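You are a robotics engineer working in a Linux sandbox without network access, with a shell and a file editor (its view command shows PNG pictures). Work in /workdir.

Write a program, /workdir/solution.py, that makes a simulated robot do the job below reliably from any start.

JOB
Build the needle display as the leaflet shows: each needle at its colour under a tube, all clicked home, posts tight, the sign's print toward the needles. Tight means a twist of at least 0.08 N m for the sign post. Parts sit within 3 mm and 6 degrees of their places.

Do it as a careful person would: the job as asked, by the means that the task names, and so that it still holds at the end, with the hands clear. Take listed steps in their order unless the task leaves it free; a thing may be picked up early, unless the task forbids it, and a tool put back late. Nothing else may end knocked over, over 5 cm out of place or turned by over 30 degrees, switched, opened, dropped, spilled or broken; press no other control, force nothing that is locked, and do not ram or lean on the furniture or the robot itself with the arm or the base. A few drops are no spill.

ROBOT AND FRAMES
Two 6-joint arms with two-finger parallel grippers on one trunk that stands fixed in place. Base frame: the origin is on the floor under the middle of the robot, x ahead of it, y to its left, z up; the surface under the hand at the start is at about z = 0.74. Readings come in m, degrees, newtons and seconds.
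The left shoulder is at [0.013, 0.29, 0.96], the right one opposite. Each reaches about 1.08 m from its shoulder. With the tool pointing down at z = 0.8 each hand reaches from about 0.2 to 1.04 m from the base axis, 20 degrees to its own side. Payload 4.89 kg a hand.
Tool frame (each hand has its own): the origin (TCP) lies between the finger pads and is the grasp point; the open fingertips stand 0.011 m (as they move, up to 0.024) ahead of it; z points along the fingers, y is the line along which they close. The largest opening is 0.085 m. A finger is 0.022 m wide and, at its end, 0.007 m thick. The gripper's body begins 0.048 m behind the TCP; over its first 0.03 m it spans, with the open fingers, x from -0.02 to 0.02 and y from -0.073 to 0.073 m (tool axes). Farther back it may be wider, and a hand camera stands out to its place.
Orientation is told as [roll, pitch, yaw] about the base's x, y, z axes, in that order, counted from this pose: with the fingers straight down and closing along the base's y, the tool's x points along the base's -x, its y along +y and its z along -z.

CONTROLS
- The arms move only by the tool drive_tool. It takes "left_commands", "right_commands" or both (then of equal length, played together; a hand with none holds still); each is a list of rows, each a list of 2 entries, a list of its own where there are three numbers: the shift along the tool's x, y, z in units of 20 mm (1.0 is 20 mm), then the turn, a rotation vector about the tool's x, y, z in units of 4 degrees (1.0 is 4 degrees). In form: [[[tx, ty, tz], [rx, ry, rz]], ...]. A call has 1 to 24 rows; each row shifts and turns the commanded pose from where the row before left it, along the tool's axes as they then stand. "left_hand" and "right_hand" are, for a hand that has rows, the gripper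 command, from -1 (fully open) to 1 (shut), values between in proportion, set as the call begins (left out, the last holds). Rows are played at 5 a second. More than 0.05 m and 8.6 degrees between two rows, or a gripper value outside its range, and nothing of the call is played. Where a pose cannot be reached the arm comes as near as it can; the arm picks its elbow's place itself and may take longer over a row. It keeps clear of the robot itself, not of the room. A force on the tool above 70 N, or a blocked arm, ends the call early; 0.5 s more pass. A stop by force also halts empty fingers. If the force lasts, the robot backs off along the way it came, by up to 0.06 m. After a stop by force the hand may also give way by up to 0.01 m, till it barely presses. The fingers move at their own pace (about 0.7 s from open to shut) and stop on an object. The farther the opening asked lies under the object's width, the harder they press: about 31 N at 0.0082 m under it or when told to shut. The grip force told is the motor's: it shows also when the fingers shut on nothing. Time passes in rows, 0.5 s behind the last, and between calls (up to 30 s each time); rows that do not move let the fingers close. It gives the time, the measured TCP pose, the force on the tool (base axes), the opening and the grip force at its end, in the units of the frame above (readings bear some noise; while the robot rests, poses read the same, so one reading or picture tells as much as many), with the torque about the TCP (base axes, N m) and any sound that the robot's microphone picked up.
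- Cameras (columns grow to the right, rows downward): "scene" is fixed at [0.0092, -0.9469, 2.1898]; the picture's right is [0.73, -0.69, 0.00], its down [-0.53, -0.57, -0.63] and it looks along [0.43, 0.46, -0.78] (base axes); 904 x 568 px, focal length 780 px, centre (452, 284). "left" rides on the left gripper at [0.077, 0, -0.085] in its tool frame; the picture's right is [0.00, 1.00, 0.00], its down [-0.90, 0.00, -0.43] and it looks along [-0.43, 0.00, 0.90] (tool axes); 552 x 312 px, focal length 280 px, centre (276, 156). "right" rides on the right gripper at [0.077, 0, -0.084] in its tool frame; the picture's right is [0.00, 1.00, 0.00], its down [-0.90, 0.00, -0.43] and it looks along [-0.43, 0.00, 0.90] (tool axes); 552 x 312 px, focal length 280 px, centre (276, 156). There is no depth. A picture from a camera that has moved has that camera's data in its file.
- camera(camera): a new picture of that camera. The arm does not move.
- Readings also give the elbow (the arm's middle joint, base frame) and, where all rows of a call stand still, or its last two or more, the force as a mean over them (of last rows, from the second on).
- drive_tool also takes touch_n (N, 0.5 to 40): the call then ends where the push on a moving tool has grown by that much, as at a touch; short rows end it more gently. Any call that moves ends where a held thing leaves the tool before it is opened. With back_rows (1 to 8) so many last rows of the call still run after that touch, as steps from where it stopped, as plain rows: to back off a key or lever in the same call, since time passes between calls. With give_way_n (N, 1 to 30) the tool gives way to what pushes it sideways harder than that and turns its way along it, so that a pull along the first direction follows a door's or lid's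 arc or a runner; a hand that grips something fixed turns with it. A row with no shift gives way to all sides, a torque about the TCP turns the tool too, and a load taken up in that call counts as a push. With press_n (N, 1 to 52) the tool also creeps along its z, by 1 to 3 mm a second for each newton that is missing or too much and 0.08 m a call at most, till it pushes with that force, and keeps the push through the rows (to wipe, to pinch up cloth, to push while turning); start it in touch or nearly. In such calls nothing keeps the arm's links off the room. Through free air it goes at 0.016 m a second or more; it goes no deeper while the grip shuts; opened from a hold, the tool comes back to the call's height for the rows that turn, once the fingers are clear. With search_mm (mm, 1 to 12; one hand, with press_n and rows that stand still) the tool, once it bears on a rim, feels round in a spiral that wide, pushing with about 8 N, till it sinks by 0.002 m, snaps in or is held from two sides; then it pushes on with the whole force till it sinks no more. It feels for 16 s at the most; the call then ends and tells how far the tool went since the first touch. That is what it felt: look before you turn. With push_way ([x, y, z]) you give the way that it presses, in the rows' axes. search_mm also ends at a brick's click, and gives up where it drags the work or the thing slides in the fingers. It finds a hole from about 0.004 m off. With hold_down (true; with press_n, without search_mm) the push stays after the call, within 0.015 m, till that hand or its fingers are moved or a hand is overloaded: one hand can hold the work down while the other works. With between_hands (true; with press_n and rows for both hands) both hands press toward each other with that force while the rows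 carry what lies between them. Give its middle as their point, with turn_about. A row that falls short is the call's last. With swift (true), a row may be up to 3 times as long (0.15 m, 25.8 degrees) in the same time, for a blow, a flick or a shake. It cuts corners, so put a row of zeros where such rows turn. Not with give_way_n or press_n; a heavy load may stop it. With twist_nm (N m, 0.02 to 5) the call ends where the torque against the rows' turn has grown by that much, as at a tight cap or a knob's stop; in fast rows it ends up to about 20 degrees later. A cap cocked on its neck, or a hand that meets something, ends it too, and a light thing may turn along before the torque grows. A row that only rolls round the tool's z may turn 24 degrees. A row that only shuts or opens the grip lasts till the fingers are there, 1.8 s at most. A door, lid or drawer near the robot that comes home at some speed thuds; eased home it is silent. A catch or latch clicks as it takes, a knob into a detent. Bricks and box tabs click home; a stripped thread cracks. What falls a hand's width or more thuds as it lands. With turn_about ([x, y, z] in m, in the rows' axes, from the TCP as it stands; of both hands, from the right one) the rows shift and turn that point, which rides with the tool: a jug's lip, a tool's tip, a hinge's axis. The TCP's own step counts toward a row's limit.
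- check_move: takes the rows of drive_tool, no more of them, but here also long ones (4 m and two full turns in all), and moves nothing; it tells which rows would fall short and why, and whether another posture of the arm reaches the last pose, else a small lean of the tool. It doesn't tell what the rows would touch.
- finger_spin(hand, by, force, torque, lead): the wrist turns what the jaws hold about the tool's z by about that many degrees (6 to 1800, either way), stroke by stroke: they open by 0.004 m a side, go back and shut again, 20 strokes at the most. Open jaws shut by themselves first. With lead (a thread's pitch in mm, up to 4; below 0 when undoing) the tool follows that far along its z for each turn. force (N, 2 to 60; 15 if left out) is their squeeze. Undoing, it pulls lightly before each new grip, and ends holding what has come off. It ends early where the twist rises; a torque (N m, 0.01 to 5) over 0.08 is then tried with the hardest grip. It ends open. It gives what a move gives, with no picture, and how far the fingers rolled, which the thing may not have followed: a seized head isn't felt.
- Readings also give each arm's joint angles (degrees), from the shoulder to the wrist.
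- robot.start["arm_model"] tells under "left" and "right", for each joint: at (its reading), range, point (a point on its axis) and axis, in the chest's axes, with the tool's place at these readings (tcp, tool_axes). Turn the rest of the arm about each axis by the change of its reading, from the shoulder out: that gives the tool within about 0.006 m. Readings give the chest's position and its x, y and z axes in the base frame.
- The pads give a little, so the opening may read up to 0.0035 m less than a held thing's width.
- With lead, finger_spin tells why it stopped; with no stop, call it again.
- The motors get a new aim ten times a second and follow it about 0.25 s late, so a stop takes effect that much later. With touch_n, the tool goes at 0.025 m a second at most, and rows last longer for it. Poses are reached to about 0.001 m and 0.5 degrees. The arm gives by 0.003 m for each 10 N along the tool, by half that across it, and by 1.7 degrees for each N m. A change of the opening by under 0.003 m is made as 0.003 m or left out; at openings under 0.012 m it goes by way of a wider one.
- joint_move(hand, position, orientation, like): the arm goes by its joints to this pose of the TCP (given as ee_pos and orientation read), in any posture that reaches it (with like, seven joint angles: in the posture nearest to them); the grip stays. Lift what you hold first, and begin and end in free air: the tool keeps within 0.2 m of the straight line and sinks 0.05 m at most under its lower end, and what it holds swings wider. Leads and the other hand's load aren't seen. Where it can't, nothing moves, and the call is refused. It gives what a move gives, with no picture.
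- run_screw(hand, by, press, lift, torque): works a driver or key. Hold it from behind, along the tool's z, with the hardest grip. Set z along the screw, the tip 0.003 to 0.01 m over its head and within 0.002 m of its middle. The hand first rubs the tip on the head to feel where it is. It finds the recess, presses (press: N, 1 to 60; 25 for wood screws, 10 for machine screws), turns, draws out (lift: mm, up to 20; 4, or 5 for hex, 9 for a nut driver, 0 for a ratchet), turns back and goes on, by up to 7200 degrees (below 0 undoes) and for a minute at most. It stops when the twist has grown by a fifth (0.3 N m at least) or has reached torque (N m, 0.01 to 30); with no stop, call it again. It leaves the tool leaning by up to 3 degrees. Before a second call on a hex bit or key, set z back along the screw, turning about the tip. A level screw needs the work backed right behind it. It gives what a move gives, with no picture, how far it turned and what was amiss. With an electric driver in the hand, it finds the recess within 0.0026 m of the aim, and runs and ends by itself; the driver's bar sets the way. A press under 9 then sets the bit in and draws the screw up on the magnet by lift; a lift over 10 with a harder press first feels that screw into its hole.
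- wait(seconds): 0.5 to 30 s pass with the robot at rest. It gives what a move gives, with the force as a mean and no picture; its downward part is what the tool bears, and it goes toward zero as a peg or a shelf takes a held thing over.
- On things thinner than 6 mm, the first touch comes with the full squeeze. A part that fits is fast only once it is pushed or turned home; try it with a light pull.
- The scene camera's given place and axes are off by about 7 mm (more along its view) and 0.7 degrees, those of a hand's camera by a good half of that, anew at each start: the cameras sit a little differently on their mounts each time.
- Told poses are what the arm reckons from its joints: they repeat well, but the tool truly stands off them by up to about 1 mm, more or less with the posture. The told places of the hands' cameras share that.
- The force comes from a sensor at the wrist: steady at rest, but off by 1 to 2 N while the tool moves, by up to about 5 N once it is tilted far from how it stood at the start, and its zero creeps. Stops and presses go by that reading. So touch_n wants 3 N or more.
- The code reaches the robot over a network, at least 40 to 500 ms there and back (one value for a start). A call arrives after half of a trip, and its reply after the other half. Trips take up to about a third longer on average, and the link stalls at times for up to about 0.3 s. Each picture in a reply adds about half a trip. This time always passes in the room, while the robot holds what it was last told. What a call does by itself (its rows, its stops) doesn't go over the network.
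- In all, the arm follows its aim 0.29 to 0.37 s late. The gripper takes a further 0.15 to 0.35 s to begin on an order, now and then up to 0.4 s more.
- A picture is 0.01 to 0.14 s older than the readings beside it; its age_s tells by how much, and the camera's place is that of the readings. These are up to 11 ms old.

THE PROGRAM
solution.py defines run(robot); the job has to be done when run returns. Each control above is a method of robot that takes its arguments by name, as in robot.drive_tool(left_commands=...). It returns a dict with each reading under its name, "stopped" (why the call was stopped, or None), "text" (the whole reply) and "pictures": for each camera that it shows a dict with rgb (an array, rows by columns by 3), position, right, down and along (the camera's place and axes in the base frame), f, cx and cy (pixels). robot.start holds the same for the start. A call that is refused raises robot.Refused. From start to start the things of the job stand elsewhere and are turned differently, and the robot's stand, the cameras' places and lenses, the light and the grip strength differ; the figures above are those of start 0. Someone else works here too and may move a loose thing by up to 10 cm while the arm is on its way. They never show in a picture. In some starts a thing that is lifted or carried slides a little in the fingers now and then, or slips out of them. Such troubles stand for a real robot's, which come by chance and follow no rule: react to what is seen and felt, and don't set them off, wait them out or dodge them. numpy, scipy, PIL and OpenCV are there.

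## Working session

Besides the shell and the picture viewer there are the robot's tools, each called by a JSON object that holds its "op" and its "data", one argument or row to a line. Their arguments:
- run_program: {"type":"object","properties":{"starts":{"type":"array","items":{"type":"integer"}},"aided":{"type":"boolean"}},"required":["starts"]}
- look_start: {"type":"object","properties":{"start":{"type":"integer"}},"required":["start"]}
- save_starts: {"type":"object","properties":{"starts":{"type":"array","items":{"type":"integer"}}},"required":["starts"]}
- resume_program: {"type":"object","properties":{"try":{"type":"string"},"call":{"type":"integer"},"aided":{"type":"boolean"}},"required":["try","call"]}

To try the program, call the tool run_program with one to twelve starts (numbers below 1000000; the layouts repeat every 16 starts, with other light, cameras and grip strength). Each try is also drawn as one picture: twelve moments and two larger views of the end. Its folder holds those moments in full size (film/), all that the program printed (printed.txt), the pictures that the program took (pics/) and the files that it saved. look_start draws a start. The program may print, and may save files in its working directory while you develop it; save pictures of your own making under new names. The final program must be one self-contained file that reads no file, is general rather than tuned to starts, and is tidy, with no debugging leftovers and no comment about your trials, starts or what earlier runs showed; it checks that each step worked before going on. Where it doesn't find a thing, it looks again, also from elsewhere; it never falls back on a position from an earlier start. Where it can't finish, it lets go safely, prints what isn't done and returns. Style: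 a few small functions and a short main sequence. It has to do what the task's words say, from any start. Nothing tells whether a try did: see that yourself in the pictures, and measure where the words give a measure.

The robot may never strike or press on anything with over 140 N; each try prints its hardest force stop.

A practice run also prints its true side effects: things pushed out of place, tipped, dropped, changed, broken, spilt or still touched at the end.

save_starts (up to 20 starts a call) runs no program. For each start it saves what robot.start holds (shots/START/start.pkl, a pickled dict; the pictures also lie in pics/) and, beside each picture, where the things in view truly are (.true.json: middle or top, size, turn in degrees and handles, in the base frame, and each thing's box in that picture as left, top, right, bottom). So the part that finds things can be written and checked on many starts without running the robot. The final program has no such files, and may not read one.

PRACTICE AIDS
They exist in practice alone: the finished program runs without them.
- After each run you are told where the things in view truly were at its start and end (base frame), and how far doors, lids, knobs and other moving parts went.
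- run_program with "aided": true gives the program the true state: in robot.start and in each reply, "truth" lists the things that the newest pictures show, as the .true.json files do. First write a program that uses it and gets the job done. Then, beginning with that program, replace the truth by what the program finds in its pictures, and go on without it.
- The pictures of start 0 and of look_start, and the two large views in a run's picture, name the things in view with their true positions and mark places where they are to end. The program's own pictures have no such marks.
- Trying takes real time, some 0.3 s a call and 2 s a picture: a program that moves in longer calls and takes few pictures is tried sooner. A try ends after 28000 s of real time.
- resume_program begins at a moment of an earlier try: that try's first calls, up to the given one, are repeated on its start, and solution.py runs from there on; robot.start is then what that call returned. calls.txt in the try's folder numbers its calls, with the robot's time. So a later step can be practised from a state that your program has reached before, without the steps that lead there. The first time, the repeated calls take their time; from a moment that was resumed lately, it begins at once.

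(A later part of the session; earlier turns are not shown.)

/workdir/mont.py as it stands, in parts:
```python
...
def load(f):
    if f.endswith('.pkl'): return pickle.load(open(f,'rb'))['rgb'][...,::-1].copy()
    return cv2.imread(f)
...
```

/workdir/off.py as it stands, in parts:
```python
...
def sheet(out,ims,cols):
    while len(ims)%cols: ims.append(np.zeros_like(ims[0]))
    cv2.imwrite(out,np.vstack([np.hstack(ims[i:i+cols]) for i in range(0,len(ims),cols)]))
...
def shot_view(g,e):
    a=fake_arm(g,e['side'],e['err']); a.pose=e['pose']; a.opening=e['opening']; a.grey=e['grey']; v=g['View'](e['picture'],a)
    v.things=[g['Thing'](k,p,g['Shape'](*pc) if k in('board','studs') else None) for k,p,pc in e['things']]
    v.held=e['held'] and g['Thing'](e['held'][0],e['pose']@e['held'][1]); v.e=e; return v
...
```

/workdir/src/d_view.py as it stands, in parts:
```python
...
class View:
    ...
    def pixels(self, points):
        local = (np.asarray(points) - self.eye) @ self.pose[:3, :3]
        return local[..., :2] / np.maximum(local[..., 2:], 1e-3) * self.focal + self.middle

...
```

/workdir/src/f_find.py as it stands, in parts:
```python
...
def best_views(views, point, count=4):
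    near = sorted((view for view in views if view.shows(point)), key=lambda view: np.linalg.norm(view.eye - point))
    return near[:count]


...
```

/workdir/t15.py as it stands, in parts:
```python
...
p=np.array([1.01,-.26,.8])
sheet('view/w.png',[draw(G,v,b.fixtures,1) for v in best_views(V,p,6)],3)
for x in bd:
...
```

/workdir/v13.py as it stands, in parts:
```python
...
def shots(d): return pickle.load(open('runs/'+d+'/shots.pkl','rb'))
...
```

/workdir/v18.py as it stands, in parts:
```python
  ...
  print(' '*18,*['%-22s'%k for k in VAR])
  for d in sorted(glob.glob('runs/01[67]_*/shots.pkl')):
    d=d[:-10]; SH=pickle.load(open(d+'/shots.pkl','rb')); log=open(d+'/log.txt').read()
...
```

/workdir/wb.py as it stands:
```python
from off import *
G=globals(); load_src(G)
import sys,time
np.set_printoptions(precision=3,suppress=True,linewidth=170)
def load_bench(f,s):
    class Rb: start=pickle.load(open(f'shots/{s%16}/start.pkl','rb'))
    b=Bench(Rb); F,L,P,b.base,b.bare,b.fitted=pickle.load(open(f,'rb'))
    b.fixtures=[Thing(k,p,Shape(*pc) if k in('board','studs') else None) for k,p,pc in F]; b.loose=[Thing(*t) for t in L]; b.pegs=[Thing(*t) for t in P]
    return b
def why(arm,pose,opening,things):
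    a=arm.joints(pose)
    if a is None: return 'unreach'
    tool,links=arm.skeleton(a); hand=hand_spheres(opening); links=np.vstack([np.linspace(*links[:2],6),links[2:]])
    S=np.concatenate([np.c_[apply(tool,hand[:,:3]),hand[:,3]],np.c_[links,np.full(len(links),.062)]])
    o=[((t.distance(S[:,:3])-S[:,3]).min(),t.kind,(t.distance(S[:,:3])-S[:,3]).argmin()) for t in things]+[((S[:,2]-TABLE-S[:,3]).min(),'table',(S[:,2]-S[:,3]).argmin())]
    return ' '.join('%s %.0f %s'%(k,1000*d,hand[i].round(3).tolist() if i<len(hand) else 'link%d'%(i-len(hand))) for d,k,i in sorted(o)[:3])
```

```bash
cd /workdir && python3 brief.py runs/019_start{71,74,75,65} | grep -v -E '^#[0-9]+ [a-z]{2}[NT] [LR][|_][0-9]+ m[0-9.]+ c[^ ]+ (h[^ ]+ )+t[0-9.*]+ ([PS][^ ]* ){0,2}H[^ ]+ ?$' | cut -c1-240
```

```text
== runs/019_start71

#53 survey si74 tu63 tu62 tu61 tu59 tu58 tu53 tu49 po72 po68 or70 pu49 bl42 gr55 ye66 pi57 wh60 [812.1,-50.8] 
#96 blN L|15 m7.3 c.43[-1,0,0] 
!! #110 go DROP_blue_at_[839.0,170.0,815.0] 
!! #112 travel dropped on purpose 
#158 survey si78 tu67 tu63 tu62 tu61 tu59 tu56 tu51 po72 po63 bl51_[795,190,746] gr53 ye64 pi52 wh62 [811.9,-50.8] 
#181 yeN L|15 m7.4 c.56[-1,0,0] 
!! #192 travel a part slipped out of the fingers 
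#238 survey si78 tu66 tu63 tu61 tu60 tu59 tu56 tu50 po72 po61 bl52_[794,190,746] ye55 pi57 wh59 [812.0,-51.1] 
#238 yeN L|15 m4.4 c.47[-1,0,1] 
!! #252 go DROP_yellow_at_[836.0,-2.0,831.0] 
!! #254 travel dropped on purpose 
#340 survey si71 tu68 tu63 tu62 tu58 tu56 tu48 tu43 po47 po45 bl58_[794,190,746] ye70_[863,10,771] pi49 wh53 [812.0,-50.8] 
#340 yeN R~w12:115 m2.9 c.59[-1,-1,1] t8.6 
#427 blN L~w12:65 m-5.8 c.47[-1,0,0]RE 
#431 blN L~w3:90 m2.4 c.49[-2,0,0] 
!! #441 pick_up a part slipped out of the fingers 
#487 survey si78 tu66 tu64 tu62 tu61 tu59 tu56 tu50 po72 po63 bl48_[788,174,746] [812.4,-50.9] 
#487 blN L~w12:90 m4.6 c.41[-2,0,0] t8.0 
#568 yeT R_38 m6.8 c.31 t5.8 P S-22.2 P S?-0.4 P 
!! NOT HOME [-1.5,4.7,-27.1] 
!! #600 insert the yellow tube did not go into its seat 
#651 survey si78 tu69 tu65 tu64 tu64 tu61 po71 po63 [812.2,-50.8] 
#676 grT R~w75:90 m4.6 c.59[-0,-1,0] t7.9 
#716 blT R~w75:90 m4.4 c.68[0,-0,0] t8.2 
#758 puT R~w75:90 m4.3 c.61[0,-0,0] 
!! #770 go DROP_tube_at_[849.0,-386.0,828.0] 
!! #772 travel dropped on purpose 
#816 survey si77 tu65 tu61 po71 po63 [811.8,-51.0] 
#848 orT R~w22:90 m4.6 c.56[-1,-0,0] t7.7 
#891 leP R|25 m7.3 c.52[-0,-1,-0] h[0,-0,-0] h[-0,-0,1] t12.8 t6.0 H[-0.1,0.7,-0.2] stroke lean 0 rows 25 T. T. T. T. T. T. T. T13 T3 
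#976 riP R|15 m7.6 c.64 
!! #993 go DROP_post_at_[883.0,-252.0,809.0] 
!! #995 travel dropped on purpose 
#1039 survey si78 po39_[871,-191,773] [811.0,-50.9] 
#1047 riP R~w16:90 m4.1 c.34RE 
#1054 riP R_52 m7.0 c.35RE 
#1060 riP R_52 m6.9 c.38RE 
#1066 riP R~w16:90 m4.1 c.33RE 
#1070 riP R_52 m7.0 c.38RE 
#1076 riP R~w16:90 m4.1 c.32RE 
#1080 riP R_52 m7.0 c.37RE 
#1086 riP R_52 m6.9 c.33RE 
!! #1092 fill the parts do not stay where they are seen 
#1176 survey si70 po33_[869,-197,773] [810.8,-51.0] 
#1185 riP R~w16:90 m4.1 c.30RE 
#1192 riP R_52 m6.9 c.36 t4.6 t10.0 t10.2 t9.9 t10.2 t10.1 t9.8 t9.8 t10.0 t9.9 t10.1 t9.5 t10.0 t10.1 t9.5 t10.3 t9.6 t9.8 t10.3 t9.2 t10.0 t9.8 t9.0 t11.2 t9.2 t10.2 t10.1 t8.9 t10.7 t9.1 t9.4 t10.8 t8.9 t9.9 t10.1 t9.1 t11.4 
!! NOT HOME [-1.9,3.2,-3.0] 
!! #1412 insert the right post did not go into its seat t9.8 
#1465 survey si72 po47_[730,-226,748] [810.7,-50.9] 
#1473 riP R_38 m7.0 c.47 
!! #1486 pick_up a part slipped out of the fingers 
#1571 survey si69 po39_[728,-224,748] [810.4,-50.6] 
#1580 riP R_38 m6.9 c.48 t12.7 t10.9 t11.2 t10.8 t10.9 t10.9 t11.0 t10.6 t10.5 t10.5 t10.4 t10.3 t10.2 t10.3 t10.1 t10.0 t9.8 t9.8 t9.6 t9.5 t9.4 t8.9 t8.4 t8.3 t8.0 H[1.1,-3.6,1.7] stroke lean 0 rows 25 
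!! #1734 tighten the right post is not in its hole 
#1778 survey si78 [810.6,-51.1] 
!! #1786 choose no part for the right post is to be seen, or to be got at 
#1872 survey si72 po40_[919,-213,765] [809.4,-49.6] 
#1881 riP R~w16:115 m4.0 c.19 t9.3 
#1903 riP R_45 m7.1 c.55 t12.0 t8.1 t6.1 H[-0.1,0.3,-0.9] stroke lean 0 rows 25 T. T. T. T. T. T. T. T14 T3 
#1993 siS R|25 m6.9 c.83[-1,-0,0] 
!! #2005 go DROP_sign_at_[860.0,-51.0,904.0] 
!! #2007 travel dropped on purpose 
#2051 survey si78_[666,-64,750] [809.9,-51.1] 
!! #2059 choose no part for the sign is to be seen, or to be got at 
#2145 survey si69_[665,-65,750] [809.8,-51.0] 
!! #2154 choose no part for the sign is to be seen, or to be got at 
#2200 survey si72_[665,-65,750] [809.8,-51.3] 
!! #2208 choose no part for the sign is to be seen, or to be got at 
#2294 survey si67_[665,-65,750] [810.1,-50.8] 
!! #2303 choose no part for the sign is to be seen, or to be got at 
#2349 survey si76_[665,-64,750] [809.8,-51.1] 
!! #2357 choose no part for the sign is to be seen, or to be got at 
#2443 survey si68_[665,-65,750] [808.9,-49.6] 
!! #2452 choose no part for the sign is to be seen, or to be got at
== runs/019_start74

#53 survey si73 tu63 tu61 tu61 tu60 tu59 tu56 tu52 po79 po73 or61 pu48 bl48 gr50 ye66 pi57 wh59 [813.0,-99.3] 
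!! #73 insert the orange needle popped out again 
#120 survey si73 tu63 tu61 tu60 tu59 tu58 tu56 tu55 po79 po73 or64 pu47 bl48 gr52 ye66 pi52 wh59 [812.9,-99.5] 
#120 orN R|15 m7.6 c.52[-1,1,-0] 
!! #137 go DROP_orange_at_[836.0,-225.0,833.0] 
!! #139 travel dropped on purpose 
#223 survey si68 tu66 tu64 tu64 tu62 tu60 tu59 tu48 po59 po51 pu53 bl48 gr46 ye53 pi51 wh49 [812.8,-98.9] 
#267 grN L|15 m7.3 c.40[1,-0,0] 
!! #281 go DROP_green_at_[850.0,84.0,860.0] 
!! #283 travel dropped on purpose 
#329 survey si73 tu63 tu61 tu60 tu59 tu58 tu56 tu54 po78 po72 gr47_[775,106,746] ye66 pi55 wh58 [812.7,-99.4] 
#329 grN L_52 m4.7 c.52[-0,1,0]RE 
!! #421 choose no part for the orange needle is to be seen, or to be got at 
#467 survey si73 tu64 tu61 tu60 tu59 tu59 tu56 tu55 po79 po72 or53_[825,-207,772] [812.7,-99.2] 
#467 orN R~w12:65 m0.3 c.51[-0,1,1]RE 
#474 orN R~w12:65 m0.6 c.51[-0,0,1] t8.5 
#567 yeT R_38 m6.7 c.60[1,2,0] h[-0,1,-2] t9.9 S-4.8 P S-2.3* H[0.7,0.3,-3.7] 
#591 grT R~w22:115 m4.5 c.57[0,1,0] t8.0 
#629 blT R~w75:90 m4.5 c.61[1,1,0] t8.2 
#648 blT R_45 m6.9 c.61[0,1,0] 
!! #659 go DROP_tube_at_[822.0,-144.0,853.0] 
!! #661 travel dropped on purpose 
#705 survey si70 tu64 tu55 tu55 po79 po72 [809.9,-99.4] 
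#709 blT R~w22:90 m4.4 c.47[0,1,7]RE 
#716 blT R~w22:115 m4.6 c.46[0,3,7] t18.6 t15.1 
#759 puT R~w75:90 m4.4 c.63[0,1,0] t7.4 
#801 orT R~w22:90 m4.4 c.47[0,1,0] t12.7 
#846 leP R|15 m7.3 c.58 
!! #860 go DROP_post_at_[900.0,-374.0,873.0] 
!! #862 travel dropped on purpose 
#906 survey si72 po80 po54_[869,-292,748] [810.2,-99.7] 
#914 leP R|15 m7.3 c.62[-1,2,-0] h[-0,-0,-0] h[-0,0,0] t13.1 t6.0 H[-0.2,-0.5,0.1] stroke lean 0 rows 25 T. T. T. T. T. T. T. T15 T3 
#1000 riP R~w16:90 m4.2 c.38 t7.4 
#1022 riP R_52 m6.2 c.39 t13.7 t6.0 H[0.0,-0.9,0.7] stroke lean 0 rows 25 T. T. T. T. T. T. T. T14 T3 
#1099 siS R|10 m7.0 c.81[0,1,-0] 
!! #1110 go DROP_sign_at_[814.0,-59.0,885.0] 
!! #1112 travel dropped on purpose 
#1156 survey si73_[720,-54,750] [807.9,-98.8] 
!! #1164 choose no part for the sign is to be seen, or to be got at 
#1250 survey si68_[720,-54,750] [807.8,-98.8] 
!! #1259 choose no part for the sign is to be seen, or to be got at 
#1305 survey si77_[720,-54,750] [807.7,-98.9] 
!! #1313 choose no part for the sign is to be seen, or to be got at 
#1399 survey si70_[720,-54,750] [807.9,-98.9] 
!! #1408 choose no part for the sign is to be seen, or to be got at 
#1454 survey si74_[720,-54,750] [807.6,-98.7] 
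!! #1462 choose no part for the sign is to be seen, or to be got at 
#1548 survey si70_[720,-54,750] [807.6,-99.0] 
!! #1557 choose no part for the sign is to be seen, or to be got at
== runs/019_start75

#53 survey si70 tu68 tu67 tu63 tu62 tu57 tu56 tu56 po75 po74 or64 pu51 bl41 gr54 ye60 pi49 wh56 [814.8,-0.8] 
#96 blN L|15 m7.4 c.37[-1,-1,0] 
!! #108 go DROP_blue_at_[836.0,-29.0,831.0] 
!! #110 travel dropped on purpose 
#156 survey si72 tu70 tu67 tu64 tu64 tu62 tu57 tu56 po74 po72 gr52 ye61 pi51 wh57 [814.6,-0.7] 
#177 yeN L|15 m7.5 c.52[-1,-1,0] 
!! #191 go DROP_yellow_at_[763.0,237.0,815.0] 
!! #193 travel dropped on purpose 
#238 survey si71 tu70 tu67 tu63 tu63 tu63 tu57 tu55 po74 po74 bl54_[858,-20,771] ye61 pi48 wh59 [814.7,-1.0] 
#238 blN R~w3:115 m3.3 c.51[1,-1,1] t8.2 
#259 blN R_45 m6.8 c.52[1,-1,0] h[1,0,1] t14.2 t13.1 S-7.0* H[-1.4,0.2,0.1] 
#353 whT R|15 m7.3 B[3.4,-0.8] c.49[2,-1,0] h[1,1,0] t13.2 S-8.2* H[-1.0,1.5,-1.0] 
#459 puT R~w75:90 m4.5 c.66[1,-1,0] t9.4 
#478 puT R_45 m6.9 c.64[2,-1,0] h[-1,-5,1]/14 t15.4 t15.4 S-8.9 P S-4.1* H[-2.7,-5.8,-3.1] 
#502 orT R~w75:90 m4.5 c.55[2,-1,0] t8.1 
#519 orT R_52 m6.7 c.61[2,-1,0]RE 
#550 leP R|25 m7.2 c.72[2,-1,-0] 
!! #563 go DROP_post_at_[922.0,73.0,812.0] 
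!! #565 travel dropped on purpose 
#610 survey si73 po74 po44_[931,129,748] [814.6,-1.3] 
#618 leP R|25 m7.2 B[3.1,-0.5] c.71 t13.0 t11.0 t11.1 t10.9 t6.1 H[0.5,1.2,0.1] stroke lean 0 rows 25 T. T. T. T. T. T. T. T13 T3 
!! #717 choose no part for the right post is to be seen, or to be got at 
#763 survey si71 po41_[930,128,748] [814.5,-1.1] 
!! #771 choose no part for the right post is to be seen, or to be got at 
#857 survey si69 po39_[928,128,748] [814.8,-1.0] 
#866 riP LDRAG90 m-2.2 
!! #868 travel the left arm finds no free way 
#914 survey si73 po42_[930,128,748] [814.4,-1.1] 
!! #922 choose no part for the right post is to be seen, or to be got at 
#1008 survey si64 po36_[927,128,748] [814.4,-1.4] 
#1017 riP LDRAG90 m-3.3 
!! #1019 travel the left arm finds no free way 
#1065 survey si73 po42_[923,137,753] [814.5,-1.2] 
!! #1073 choose no part for the right post is to be seen, or to be got at 
#1159 survey si66 po31_[933,128,748] [814.8,-1.3] 
!! #1168 choose no part for the right post is to be seen, or to be got at
== runs/019_start65

#53 survey si64 tu70 tu69 tu66 tu66 tu64 tu61 tu47 po72 po67 or68 pu46 bl39 gr50 ye58 pi48 wh55 [813.0,50.1] 
#115 grN L|15 m7.5 c.40[-0,1,0] 
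!! #126 go DROP_green_at_[862.0,198.0,859.0] 
!! #128 travel dropped on purpose 
#174 survey si73 tu68 tu68 tu67 tu67 tu64 tu60 tu47 po70 po59 gr54 ye60 pi51 wh55 [813.1,49.9] 
#284 piT R_45 m6.8 c.62[0,-0,0] h[0,1,0] t14.4 t14.3 S-6.4 P S-0.4 P 
!! NOT HOME [1.5,6.6,0.8] 
!! #311 insert the pink tube did not go into its seat t8.9 
#362 survey si72 tu68 tu68 tu67 tu67 tu59 tu57 po71 po59 [812.7,50.1] 
#411 grT R~w75:90 m4.6 c.63[0,-1,0] t9.7 
#448 blT R~w75:90 m4.6 c.65[1,-1,0] 
!! #460 go DROP_tube_at_[803.0,-298.0,837.0] 
!! #462 travel dropped on purpose 
#506 survey si72 tu70 tu64 tu59 po73 po62 [812.8,50.0] 
#535 puT R~w22:65 m4.6 c.67[0,-0,0] t8.0 
#551 puT R_38 m7.0 c.60[-0,-0,0] h[-0,1,1] t6.3 P S0.0 P* H[0.2,0.2,-1.5] 
#574 orT R~w22:90 m4.5 c.62[-0,-1,2]RE 
#579 orT R~w22:90 m4.5 c.60[0,-1,1] t9.3 
#595 orT R_38 m7.1 c.61[-1,-1,0] 
!! #610 go DROP_tube_at_[690.0,-384.0,881.0] 
!! #612 travel dropped on purpose 
#656 survey si72 tu65 po73 po65 [812.7,49.7] 
#692 leP R|35 m7.1 c.54 h[-1,0,1] 
!! #715 go DROP_post_at_[767.0,137.0,840.0] 
!! #717 travel dropped on purpose 
#762 survey si73 po61 po65_[794,152,768] [812.9,49.7] 
#770 leP R|35 m7.1 c.36[-4,5,-0] h[-1,-1,0] h[-2,0,-0] t12.7 t6.1 H[-0.9,0.8,-0.2] stroke lean 0 rows 25 T. T. T. T. T. T. T. T13 T4 
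#863 riP L~w16:65 m4.6 c.52RE 
#867 riP L~w16:65 m4.6 c.53 t8.1 
#885 riP L_45 m7.2 c.31 t14.4 t14.2 t5.8 H[0.2,-0.8,1.0] stroke lean 0 rows 25 T. T. T. T. T. T. T. T13 T2 
#970 siS R|25 m6.8 c.77[-0,-1,0] h[-0,2,0] h[1,0,-0] t22.3 t22.3 t22.3 t22.3 S-16.0 H[-0.1,2.0,0.3]
```

```bash
cd /workdir && export OMP_NUM_THREADS=1 && grep -A7 -E '^#(333|388|483) choose' runs/019_start68/log.txt | grep -v '!!' | cut -c1-200; grep -A7 -E '^#(431) choose' runs/019_start71/log.txt | cut -c1-200; grep -A6 -E '^#(238) choose' runs/019_start75/log.txt | cut -c1-200; grep -A12 -E '^#53 choose' runs/019_start74/log.txt | cut -c1-250; cat > lk.py <<'E'
"""lk.py dir:n:x,y,z ... -> the 3 nearest shots before call n, zoomed on a point"""
from wb import *
ims=[]
for a in sys.argv[1:]:
    d,n,p=a.split(':'); p=np.array(eval(p))/1000; S=[e for e in pickle.load(open('runs/'+d+'/shots.pkl','rb')) if e['n']<=int(n)][-20:]
    V=best_views([shot_view(G,e) for e in S],p,3); row=[]
    for v in V:
        u=v.pixels(p); h=.09*v.focal/np.linalg.norm(v.eye-p); k=250/h
        M=np.array([[k,0,250-k*u[0]],[0,k,170-k*u[1]]]); row.append(cv2.warpAffine(v.e['picture']['rgb'][...,::-1].copy(),M,(500,340),flags=cv2.INTER_CUBIC))
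        cv2.putText(row[-1],'%s #%d %s'%(d,v.e['n'],v.e['side']),(4,14),0,.5,(0,255,255))
    ims+=row+[np.zeros((340,500,3),np.uint8)]*(3-len(row))
sheet('view/w.png',ims,3)
E
python3 lk.py 019_start68:310:823,46,771 019_start68:672:800,40,770 019_start72:458:1010,47,748 019_start75:763:930,128,748
```

```text
#333 choose pink_needle right lay_down from [823.0,46.0,771.0] lie lean 65 w 3 merit 1.6
  close 0.35 moved [-0.6,-0.9,-1.5] 6.7deg err [2,0,1] tilt 90/91 
   #342 r t839 {'touch_n': 4} off [0.6,-0.1,-0.2] 0.3deg F [1.7,0.0,-0.1] T [0.03,0.18,-0.02] gap 12.2 
   #343 r t841 ('grip', 0) off [0.1,1.1,0.1] 0.5deg F [1.5,-0.5,0.3] T [0.08,0.17,0.0] gap 0.0 
   #344 r t842 ('grip', None) off [-0.0,-0.5,-45.4] 0.4deg F [1.7,-0.1,-0.3] T [0.04,0.18,-0.04] gap 0.0 row 3: the held thing left the tool
--
#388 choose pink_needle left lay_down from [820.0,45.0,773.0] lie lean 115 w 3 merit 2.1
  close 0.34 moved [-0.3,1.3,-3.1] 7.7deg err [-0,2,1] tilt 90/91 
   #395 l t967 {'touch_n': 4} off [-0.6,-0.1,0.5] 0.6deg F [-2.4,-0.7,1.2] T [0.16,-0.33,0.09] gap 12.2 
   #396 l t968 ('grip', 0) off [0.0,0.1,-0.1] 0.0deg F [-2.1,-0.7,1.5] T [0.17,-0.3,0.06] gap 0.0 
   #398 l t972 ('grip', 0.006) off [0.1,-0.1,0.2] 0.1deg F [-1.9,-1.2,1.0] T [0.21,-0.25,0.03] gap 6.1 
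--
#483 choose pink_needle left lay_down from [817.0,49.0,773.0] lie lean 90 w 3 merit 2.9
  close 0.45 moved [-2.0,0.4,-0.3] 2.5deg err [-0,-0,1] tilt 96/93 
   #492 l t1189 {'touch_n': 4} off [-0.4,-1.2,0.8] 0.4deg F [-0.8,0.4,0.4] T [-0.06,-0.08,0.0] gap 12.2 
   #493 l t1191 ('grip', 0) off [0.0,0.0,0.0] 0.0deg F [-0.6,0.5,0.2] T [-0.06,-0.07,-0.01] gap 1.5 
   #494 l t1193 ('grip', None) off [-0.2,0.2,0.3] 0.3deg F [-0.7,0.5,-0.3] T [-0.07,-0.09,-0.02] gap 0.0 row 5: the held thing left the tool
#431 choose blue_needle left lay_down from [796.0,190.0,746.0] lie lean 90 w 3 merit 2.4
  close 0.49 moved [-0.8,0.1,0.0] 0.2deg err [-2,0,0] tilt 90/93 
   #439 l t967 {'touch_n': 4} off [-0.9,-0.3,0.5] 0.2deg F [-0.4,-0.9,-0.7] T [0.13,-0.06,0.01] gap 11.2 
   #440 l t968 ('grip', 0) off [0.4,-0.1,-0.8] 0.8deg F [-0.3,-1.0,-0.9] T [0.17,-0.06,0.03] gap 0.0 
  !! #441 pick_up a part slipped out of the fingers
  !! #441 lay_down a part slipped out of the fingers
  !! #441 fill a part slipped out of the fingers
   #442 l t971 ('grip', 0.006) off [0.0,-0.1,0.2] 0.5deg F [-0.6,-0.4,-1.2] T [0.09,-0.1,-0.01] gap 5.9 
#238 choose blue_needle right lay_down from [858.0,-20.0,771.0] lie lean 115 w 3 merit 3.3
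  close 0.51 moved [1.9,1.1,0.0] 0.4deg err [1,-1,1] tilt 90/91 
   #250 r t662 {'touch_n': 4} off [0.2,-0.5,0.5] 0.5deg F [-0.4,-0.4,0.7] T [-0.02,0.0,0.01] gap 11.2 
   #251 r t664 ('grip', 0) off [-0.1,0.0,0.1] 0.1deg F [-0.3,-0.4,1.0] T [0.01,0.03,0.01] gap 2.4 
   #257 r t680 {'touch_n': 3} off [-0.4,0.4,8.2] 0.3deg F [1.1,-0.8,0.6] T [0.17,0.11,-0.05] gap 2.4 row 14: TOUCH
   #258 r t682 ('grip', 0.0084) off [0.0,0.1,0.2] 0.5deg F [1.2,-0.6,0.7] T [0.15,0.13,-0.05] gap 8.0 
#259 choose blue_needle right insert from [910.0,-425.0,746.0] lie lean 45 w 12 merit 6.8
#53 choose orange_needle left insert from [849.0,273.0,764.0] stand lean 25 w 12 merit 6.9
  base moved [-0.4,-1.2] yaw -0.06
  close 0.57 moved [-0.1,-0.1,0.0] 0.0deg err [-0,0,0] tilt 0/0 
   #64 l t152 {'touch_n': 4} off [0.5,-0.6,0.4] 0.3deg F [1.0,0.1,0.1] T [0.0,0.11,-0.01] gap 20.5 
   #65 l t153 ('grip', 0) off [0.0,0.0,-0.1] 0.0deg F [0.9,-0.2,-0.2] T [0.03,0.08,0.01] gap 12.7 
  held err [-1,0,-0] tilt 0/1
   #70 l t165 {'touch_n': 4} off [0.1,0.0,7.1] 0.3deg F [0.8,1.1,0.6] T [-0.09,0.05,-0.06] gap 12.7 row 14: TOUCH
   #71 l t168 {'touch_n': 20} off [1.0,0.1,12.9] 0.2deg F [1.7,0.2,-2.8] T [-0.07,0.06,-0.07] gap 12.7 row 13: TOUCH heard: snap
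  home [1.1,0.1,-4.0]
   #72 l t170 ('grip', 0.0187) off [0.0,0.0,0.1] 0.2deg F [0.9,0.5,-0.2] T [-0.06,0.09,-0.06] gap 18.9  heard: pop
  !! #73 insert the orange needle popped out again
  !! #73 fill the orange needle popped out again
   #74 l t172 ('grip', 0.0249) off [0.0,0.0,0.2] 0.0deg F [0.8,0.7,-0.4] T [-0.07,0.06,-0.07] gap 24.8 
```

View /workdir/view/w.png

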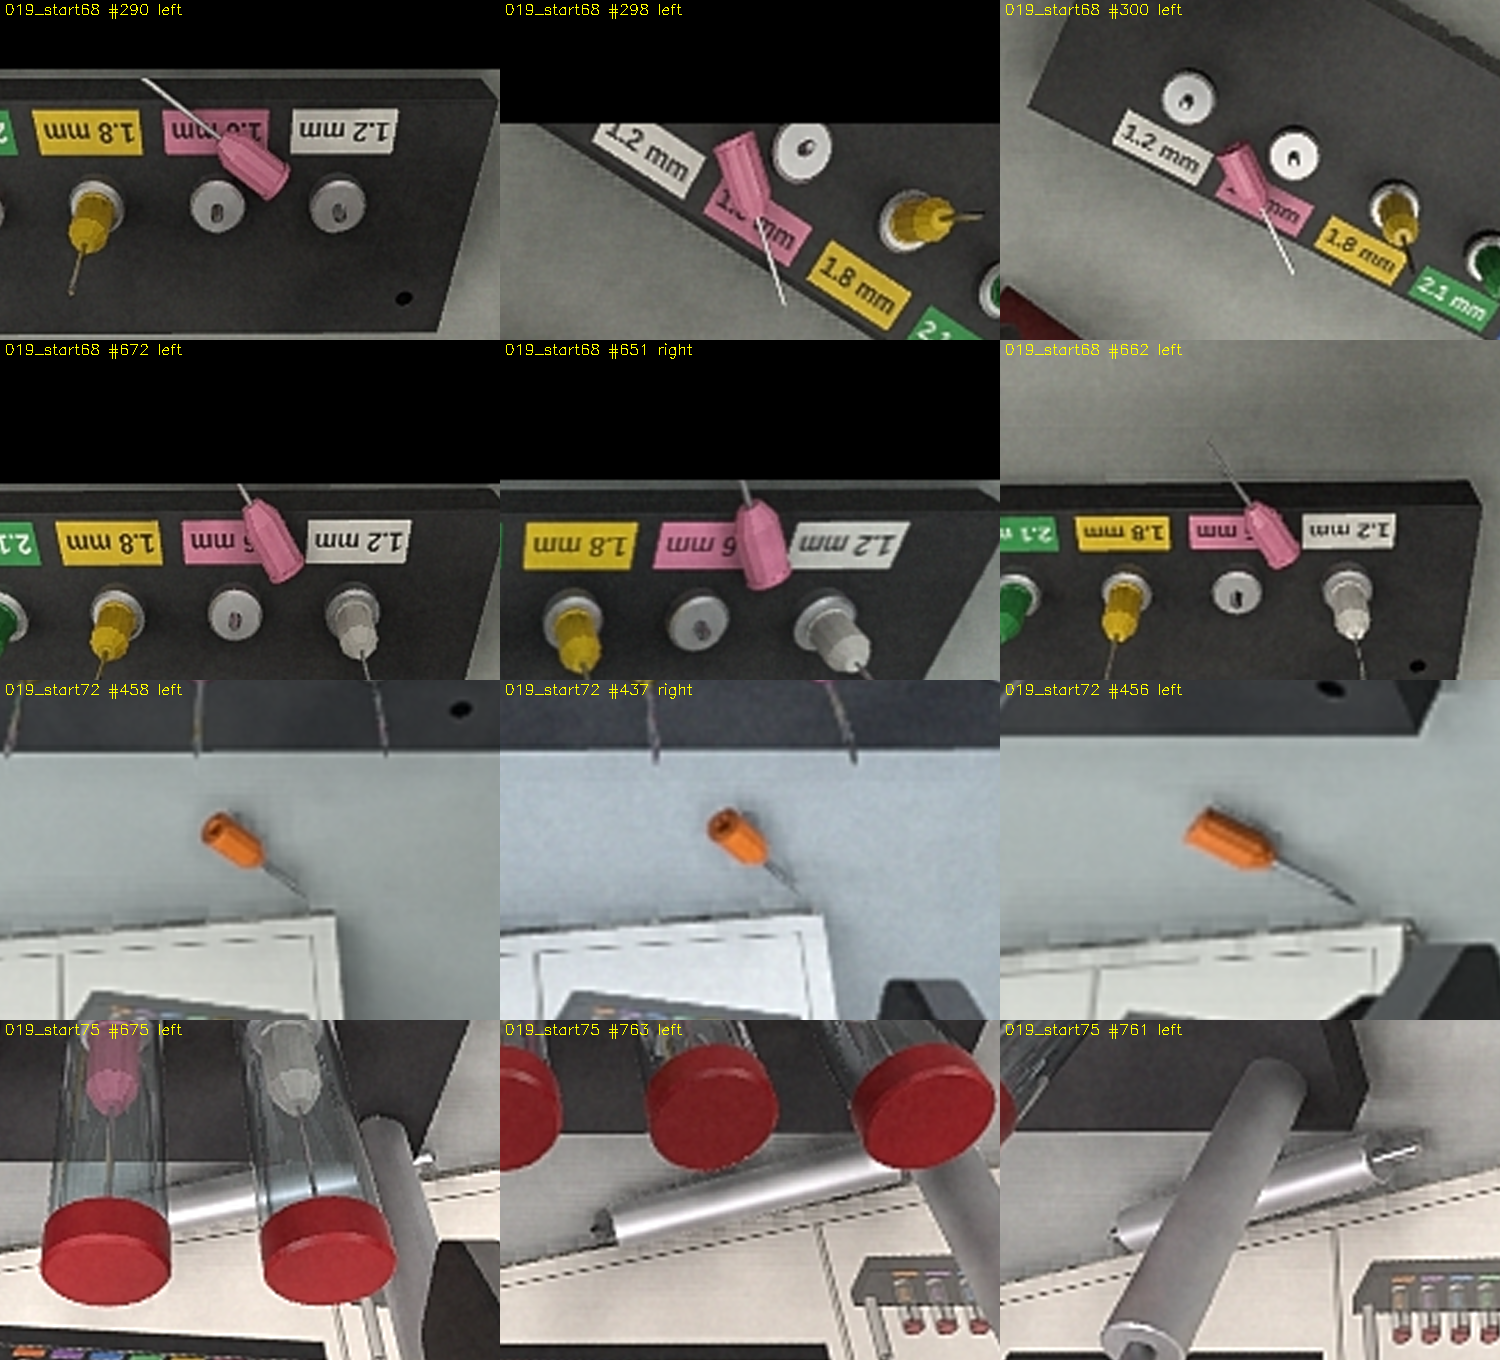

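```bash
cd /workdir && export OMP_NUM_THREADS=1 && grep -A4 -E '^#(568|1047|1054|1060|1192|1473|1580) choose' runs/019_start71/log.txt | grep -v 'base moved' | cut -c1-200; python3 lk.py 019_start71:1039:871,-191,773 019_start71:1872:919,-213,765 019_start71:2051:666,-64,750 019_start74:705:822,-144,780
```

```text
#568 choose yellow_tube right insert from [629.0,-352.0,752.0] lie lean 38 w 24 merit 6.8
  close 0.31 moved [0.7,-0.9,0.0] 0.1deg (no truth) 
   #579 r t1306 {'touch_n': 4} off [0.7,0.3,-0.1] 0.4deg F [0.9,-2.1,-1.1] T [0.26,-0.01,0.13] gap 33.1 
   #580 r t1307 ('grip', 0) off [0.0,-0.1,0.0] 0.1deg F [0.9,-2.3,-0.8] T [0.24,-0.03,0.14] gap 23.9 
--
#1047 choose right_post right lay_down from [871.0,-191.0,773.0] lie lean 90 w 16 merit 4.1
  close 0.34 moved [-18.0,108.8,0.0] 179.3deg (no truth) REPLAN
#1054 choose right_post right insert from [870.0,-195.0,773.0] lie lean 52 w 16 merit 7.0
  close 0.35 moved [-1.5,-0.8,7.2] 4.8deg (no truth) REPLAN
#1060 choose right_post right insert from [870.0,-195.0,776.0] lie lean 52 w 16 merit 6.9
  close 0.38 moved [20.6,-111.3,-11.1] 179.6deg (no truth) REPLAN
#1066 choose right_post right lay_down from [870.0,-195.0,776.0] lie lean 90 w 16 merit 4.1
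  close 0.33 moved [-18.7,110.8,3.9] 178.1deg (no truth) REPLAN
--
#1192 choose right_post right insert from [870.0,-196.0,776.0] lie lean 52 w 16 merit 6.9
  close 0.36 moved [-2.1,0.4,3.2] 3.6deg (no truth) 
   #1203 r t2738 {'touch_n': 4} off [0.4,0.4,0.0] 0.5deg F [1.6,-1.9,-0.2] T [0.17,0.09,0.13] gap 25.2 
   #1204 r t2739 ('grip', 0) off [-0.1,-0.1,0.1] 0.5deg F [1.4,-1.3,0.0] T [0.19,0.07,0.11] gap 15.7 
--
#1473 choose right_post right insert from [730.0,-226.0,748.0] lie lean 38 w 16 merit 7.0
  close 0.47 moved [-0.5,3.0,0.0] 0.1deg (no truth) 
   #1484 r t3099 {'touch_n': 4} off [0.1,0.1,0.8] 0.2deg F [1.9,-1.7,-0.2] T [0.12,0.1,0.22] gap 25.2 
   #1485 r t3100 ('grip', 0) off [0.0,-0.1,0.0] 0.5deg F [1.7,-2.0,0.0] T [0.17,0.09,0.22] gap 15.7 
--
#1580 choose right_post right insert from [728.0,-224.0,748.0] lie lean 38 w 16 merit 6.9
  close 0.48 moved [0.1,-0.3,0.0] 0.4deg (no truth) 
   #1591 r t3311 {'touch_n': 4} off [0.7,0.7,0.6] 0.6deg F [1.9,-1.6,0.0] T [0.08,0.07,0.21] gap 24.8 
   #1592 r t3312 ('grip', 0) off [0.0,-0.1,-0.1] 0.0deg F [1.6,-1.6,0.0] T [0.08,0.05,0.18] gap 15.7 
```

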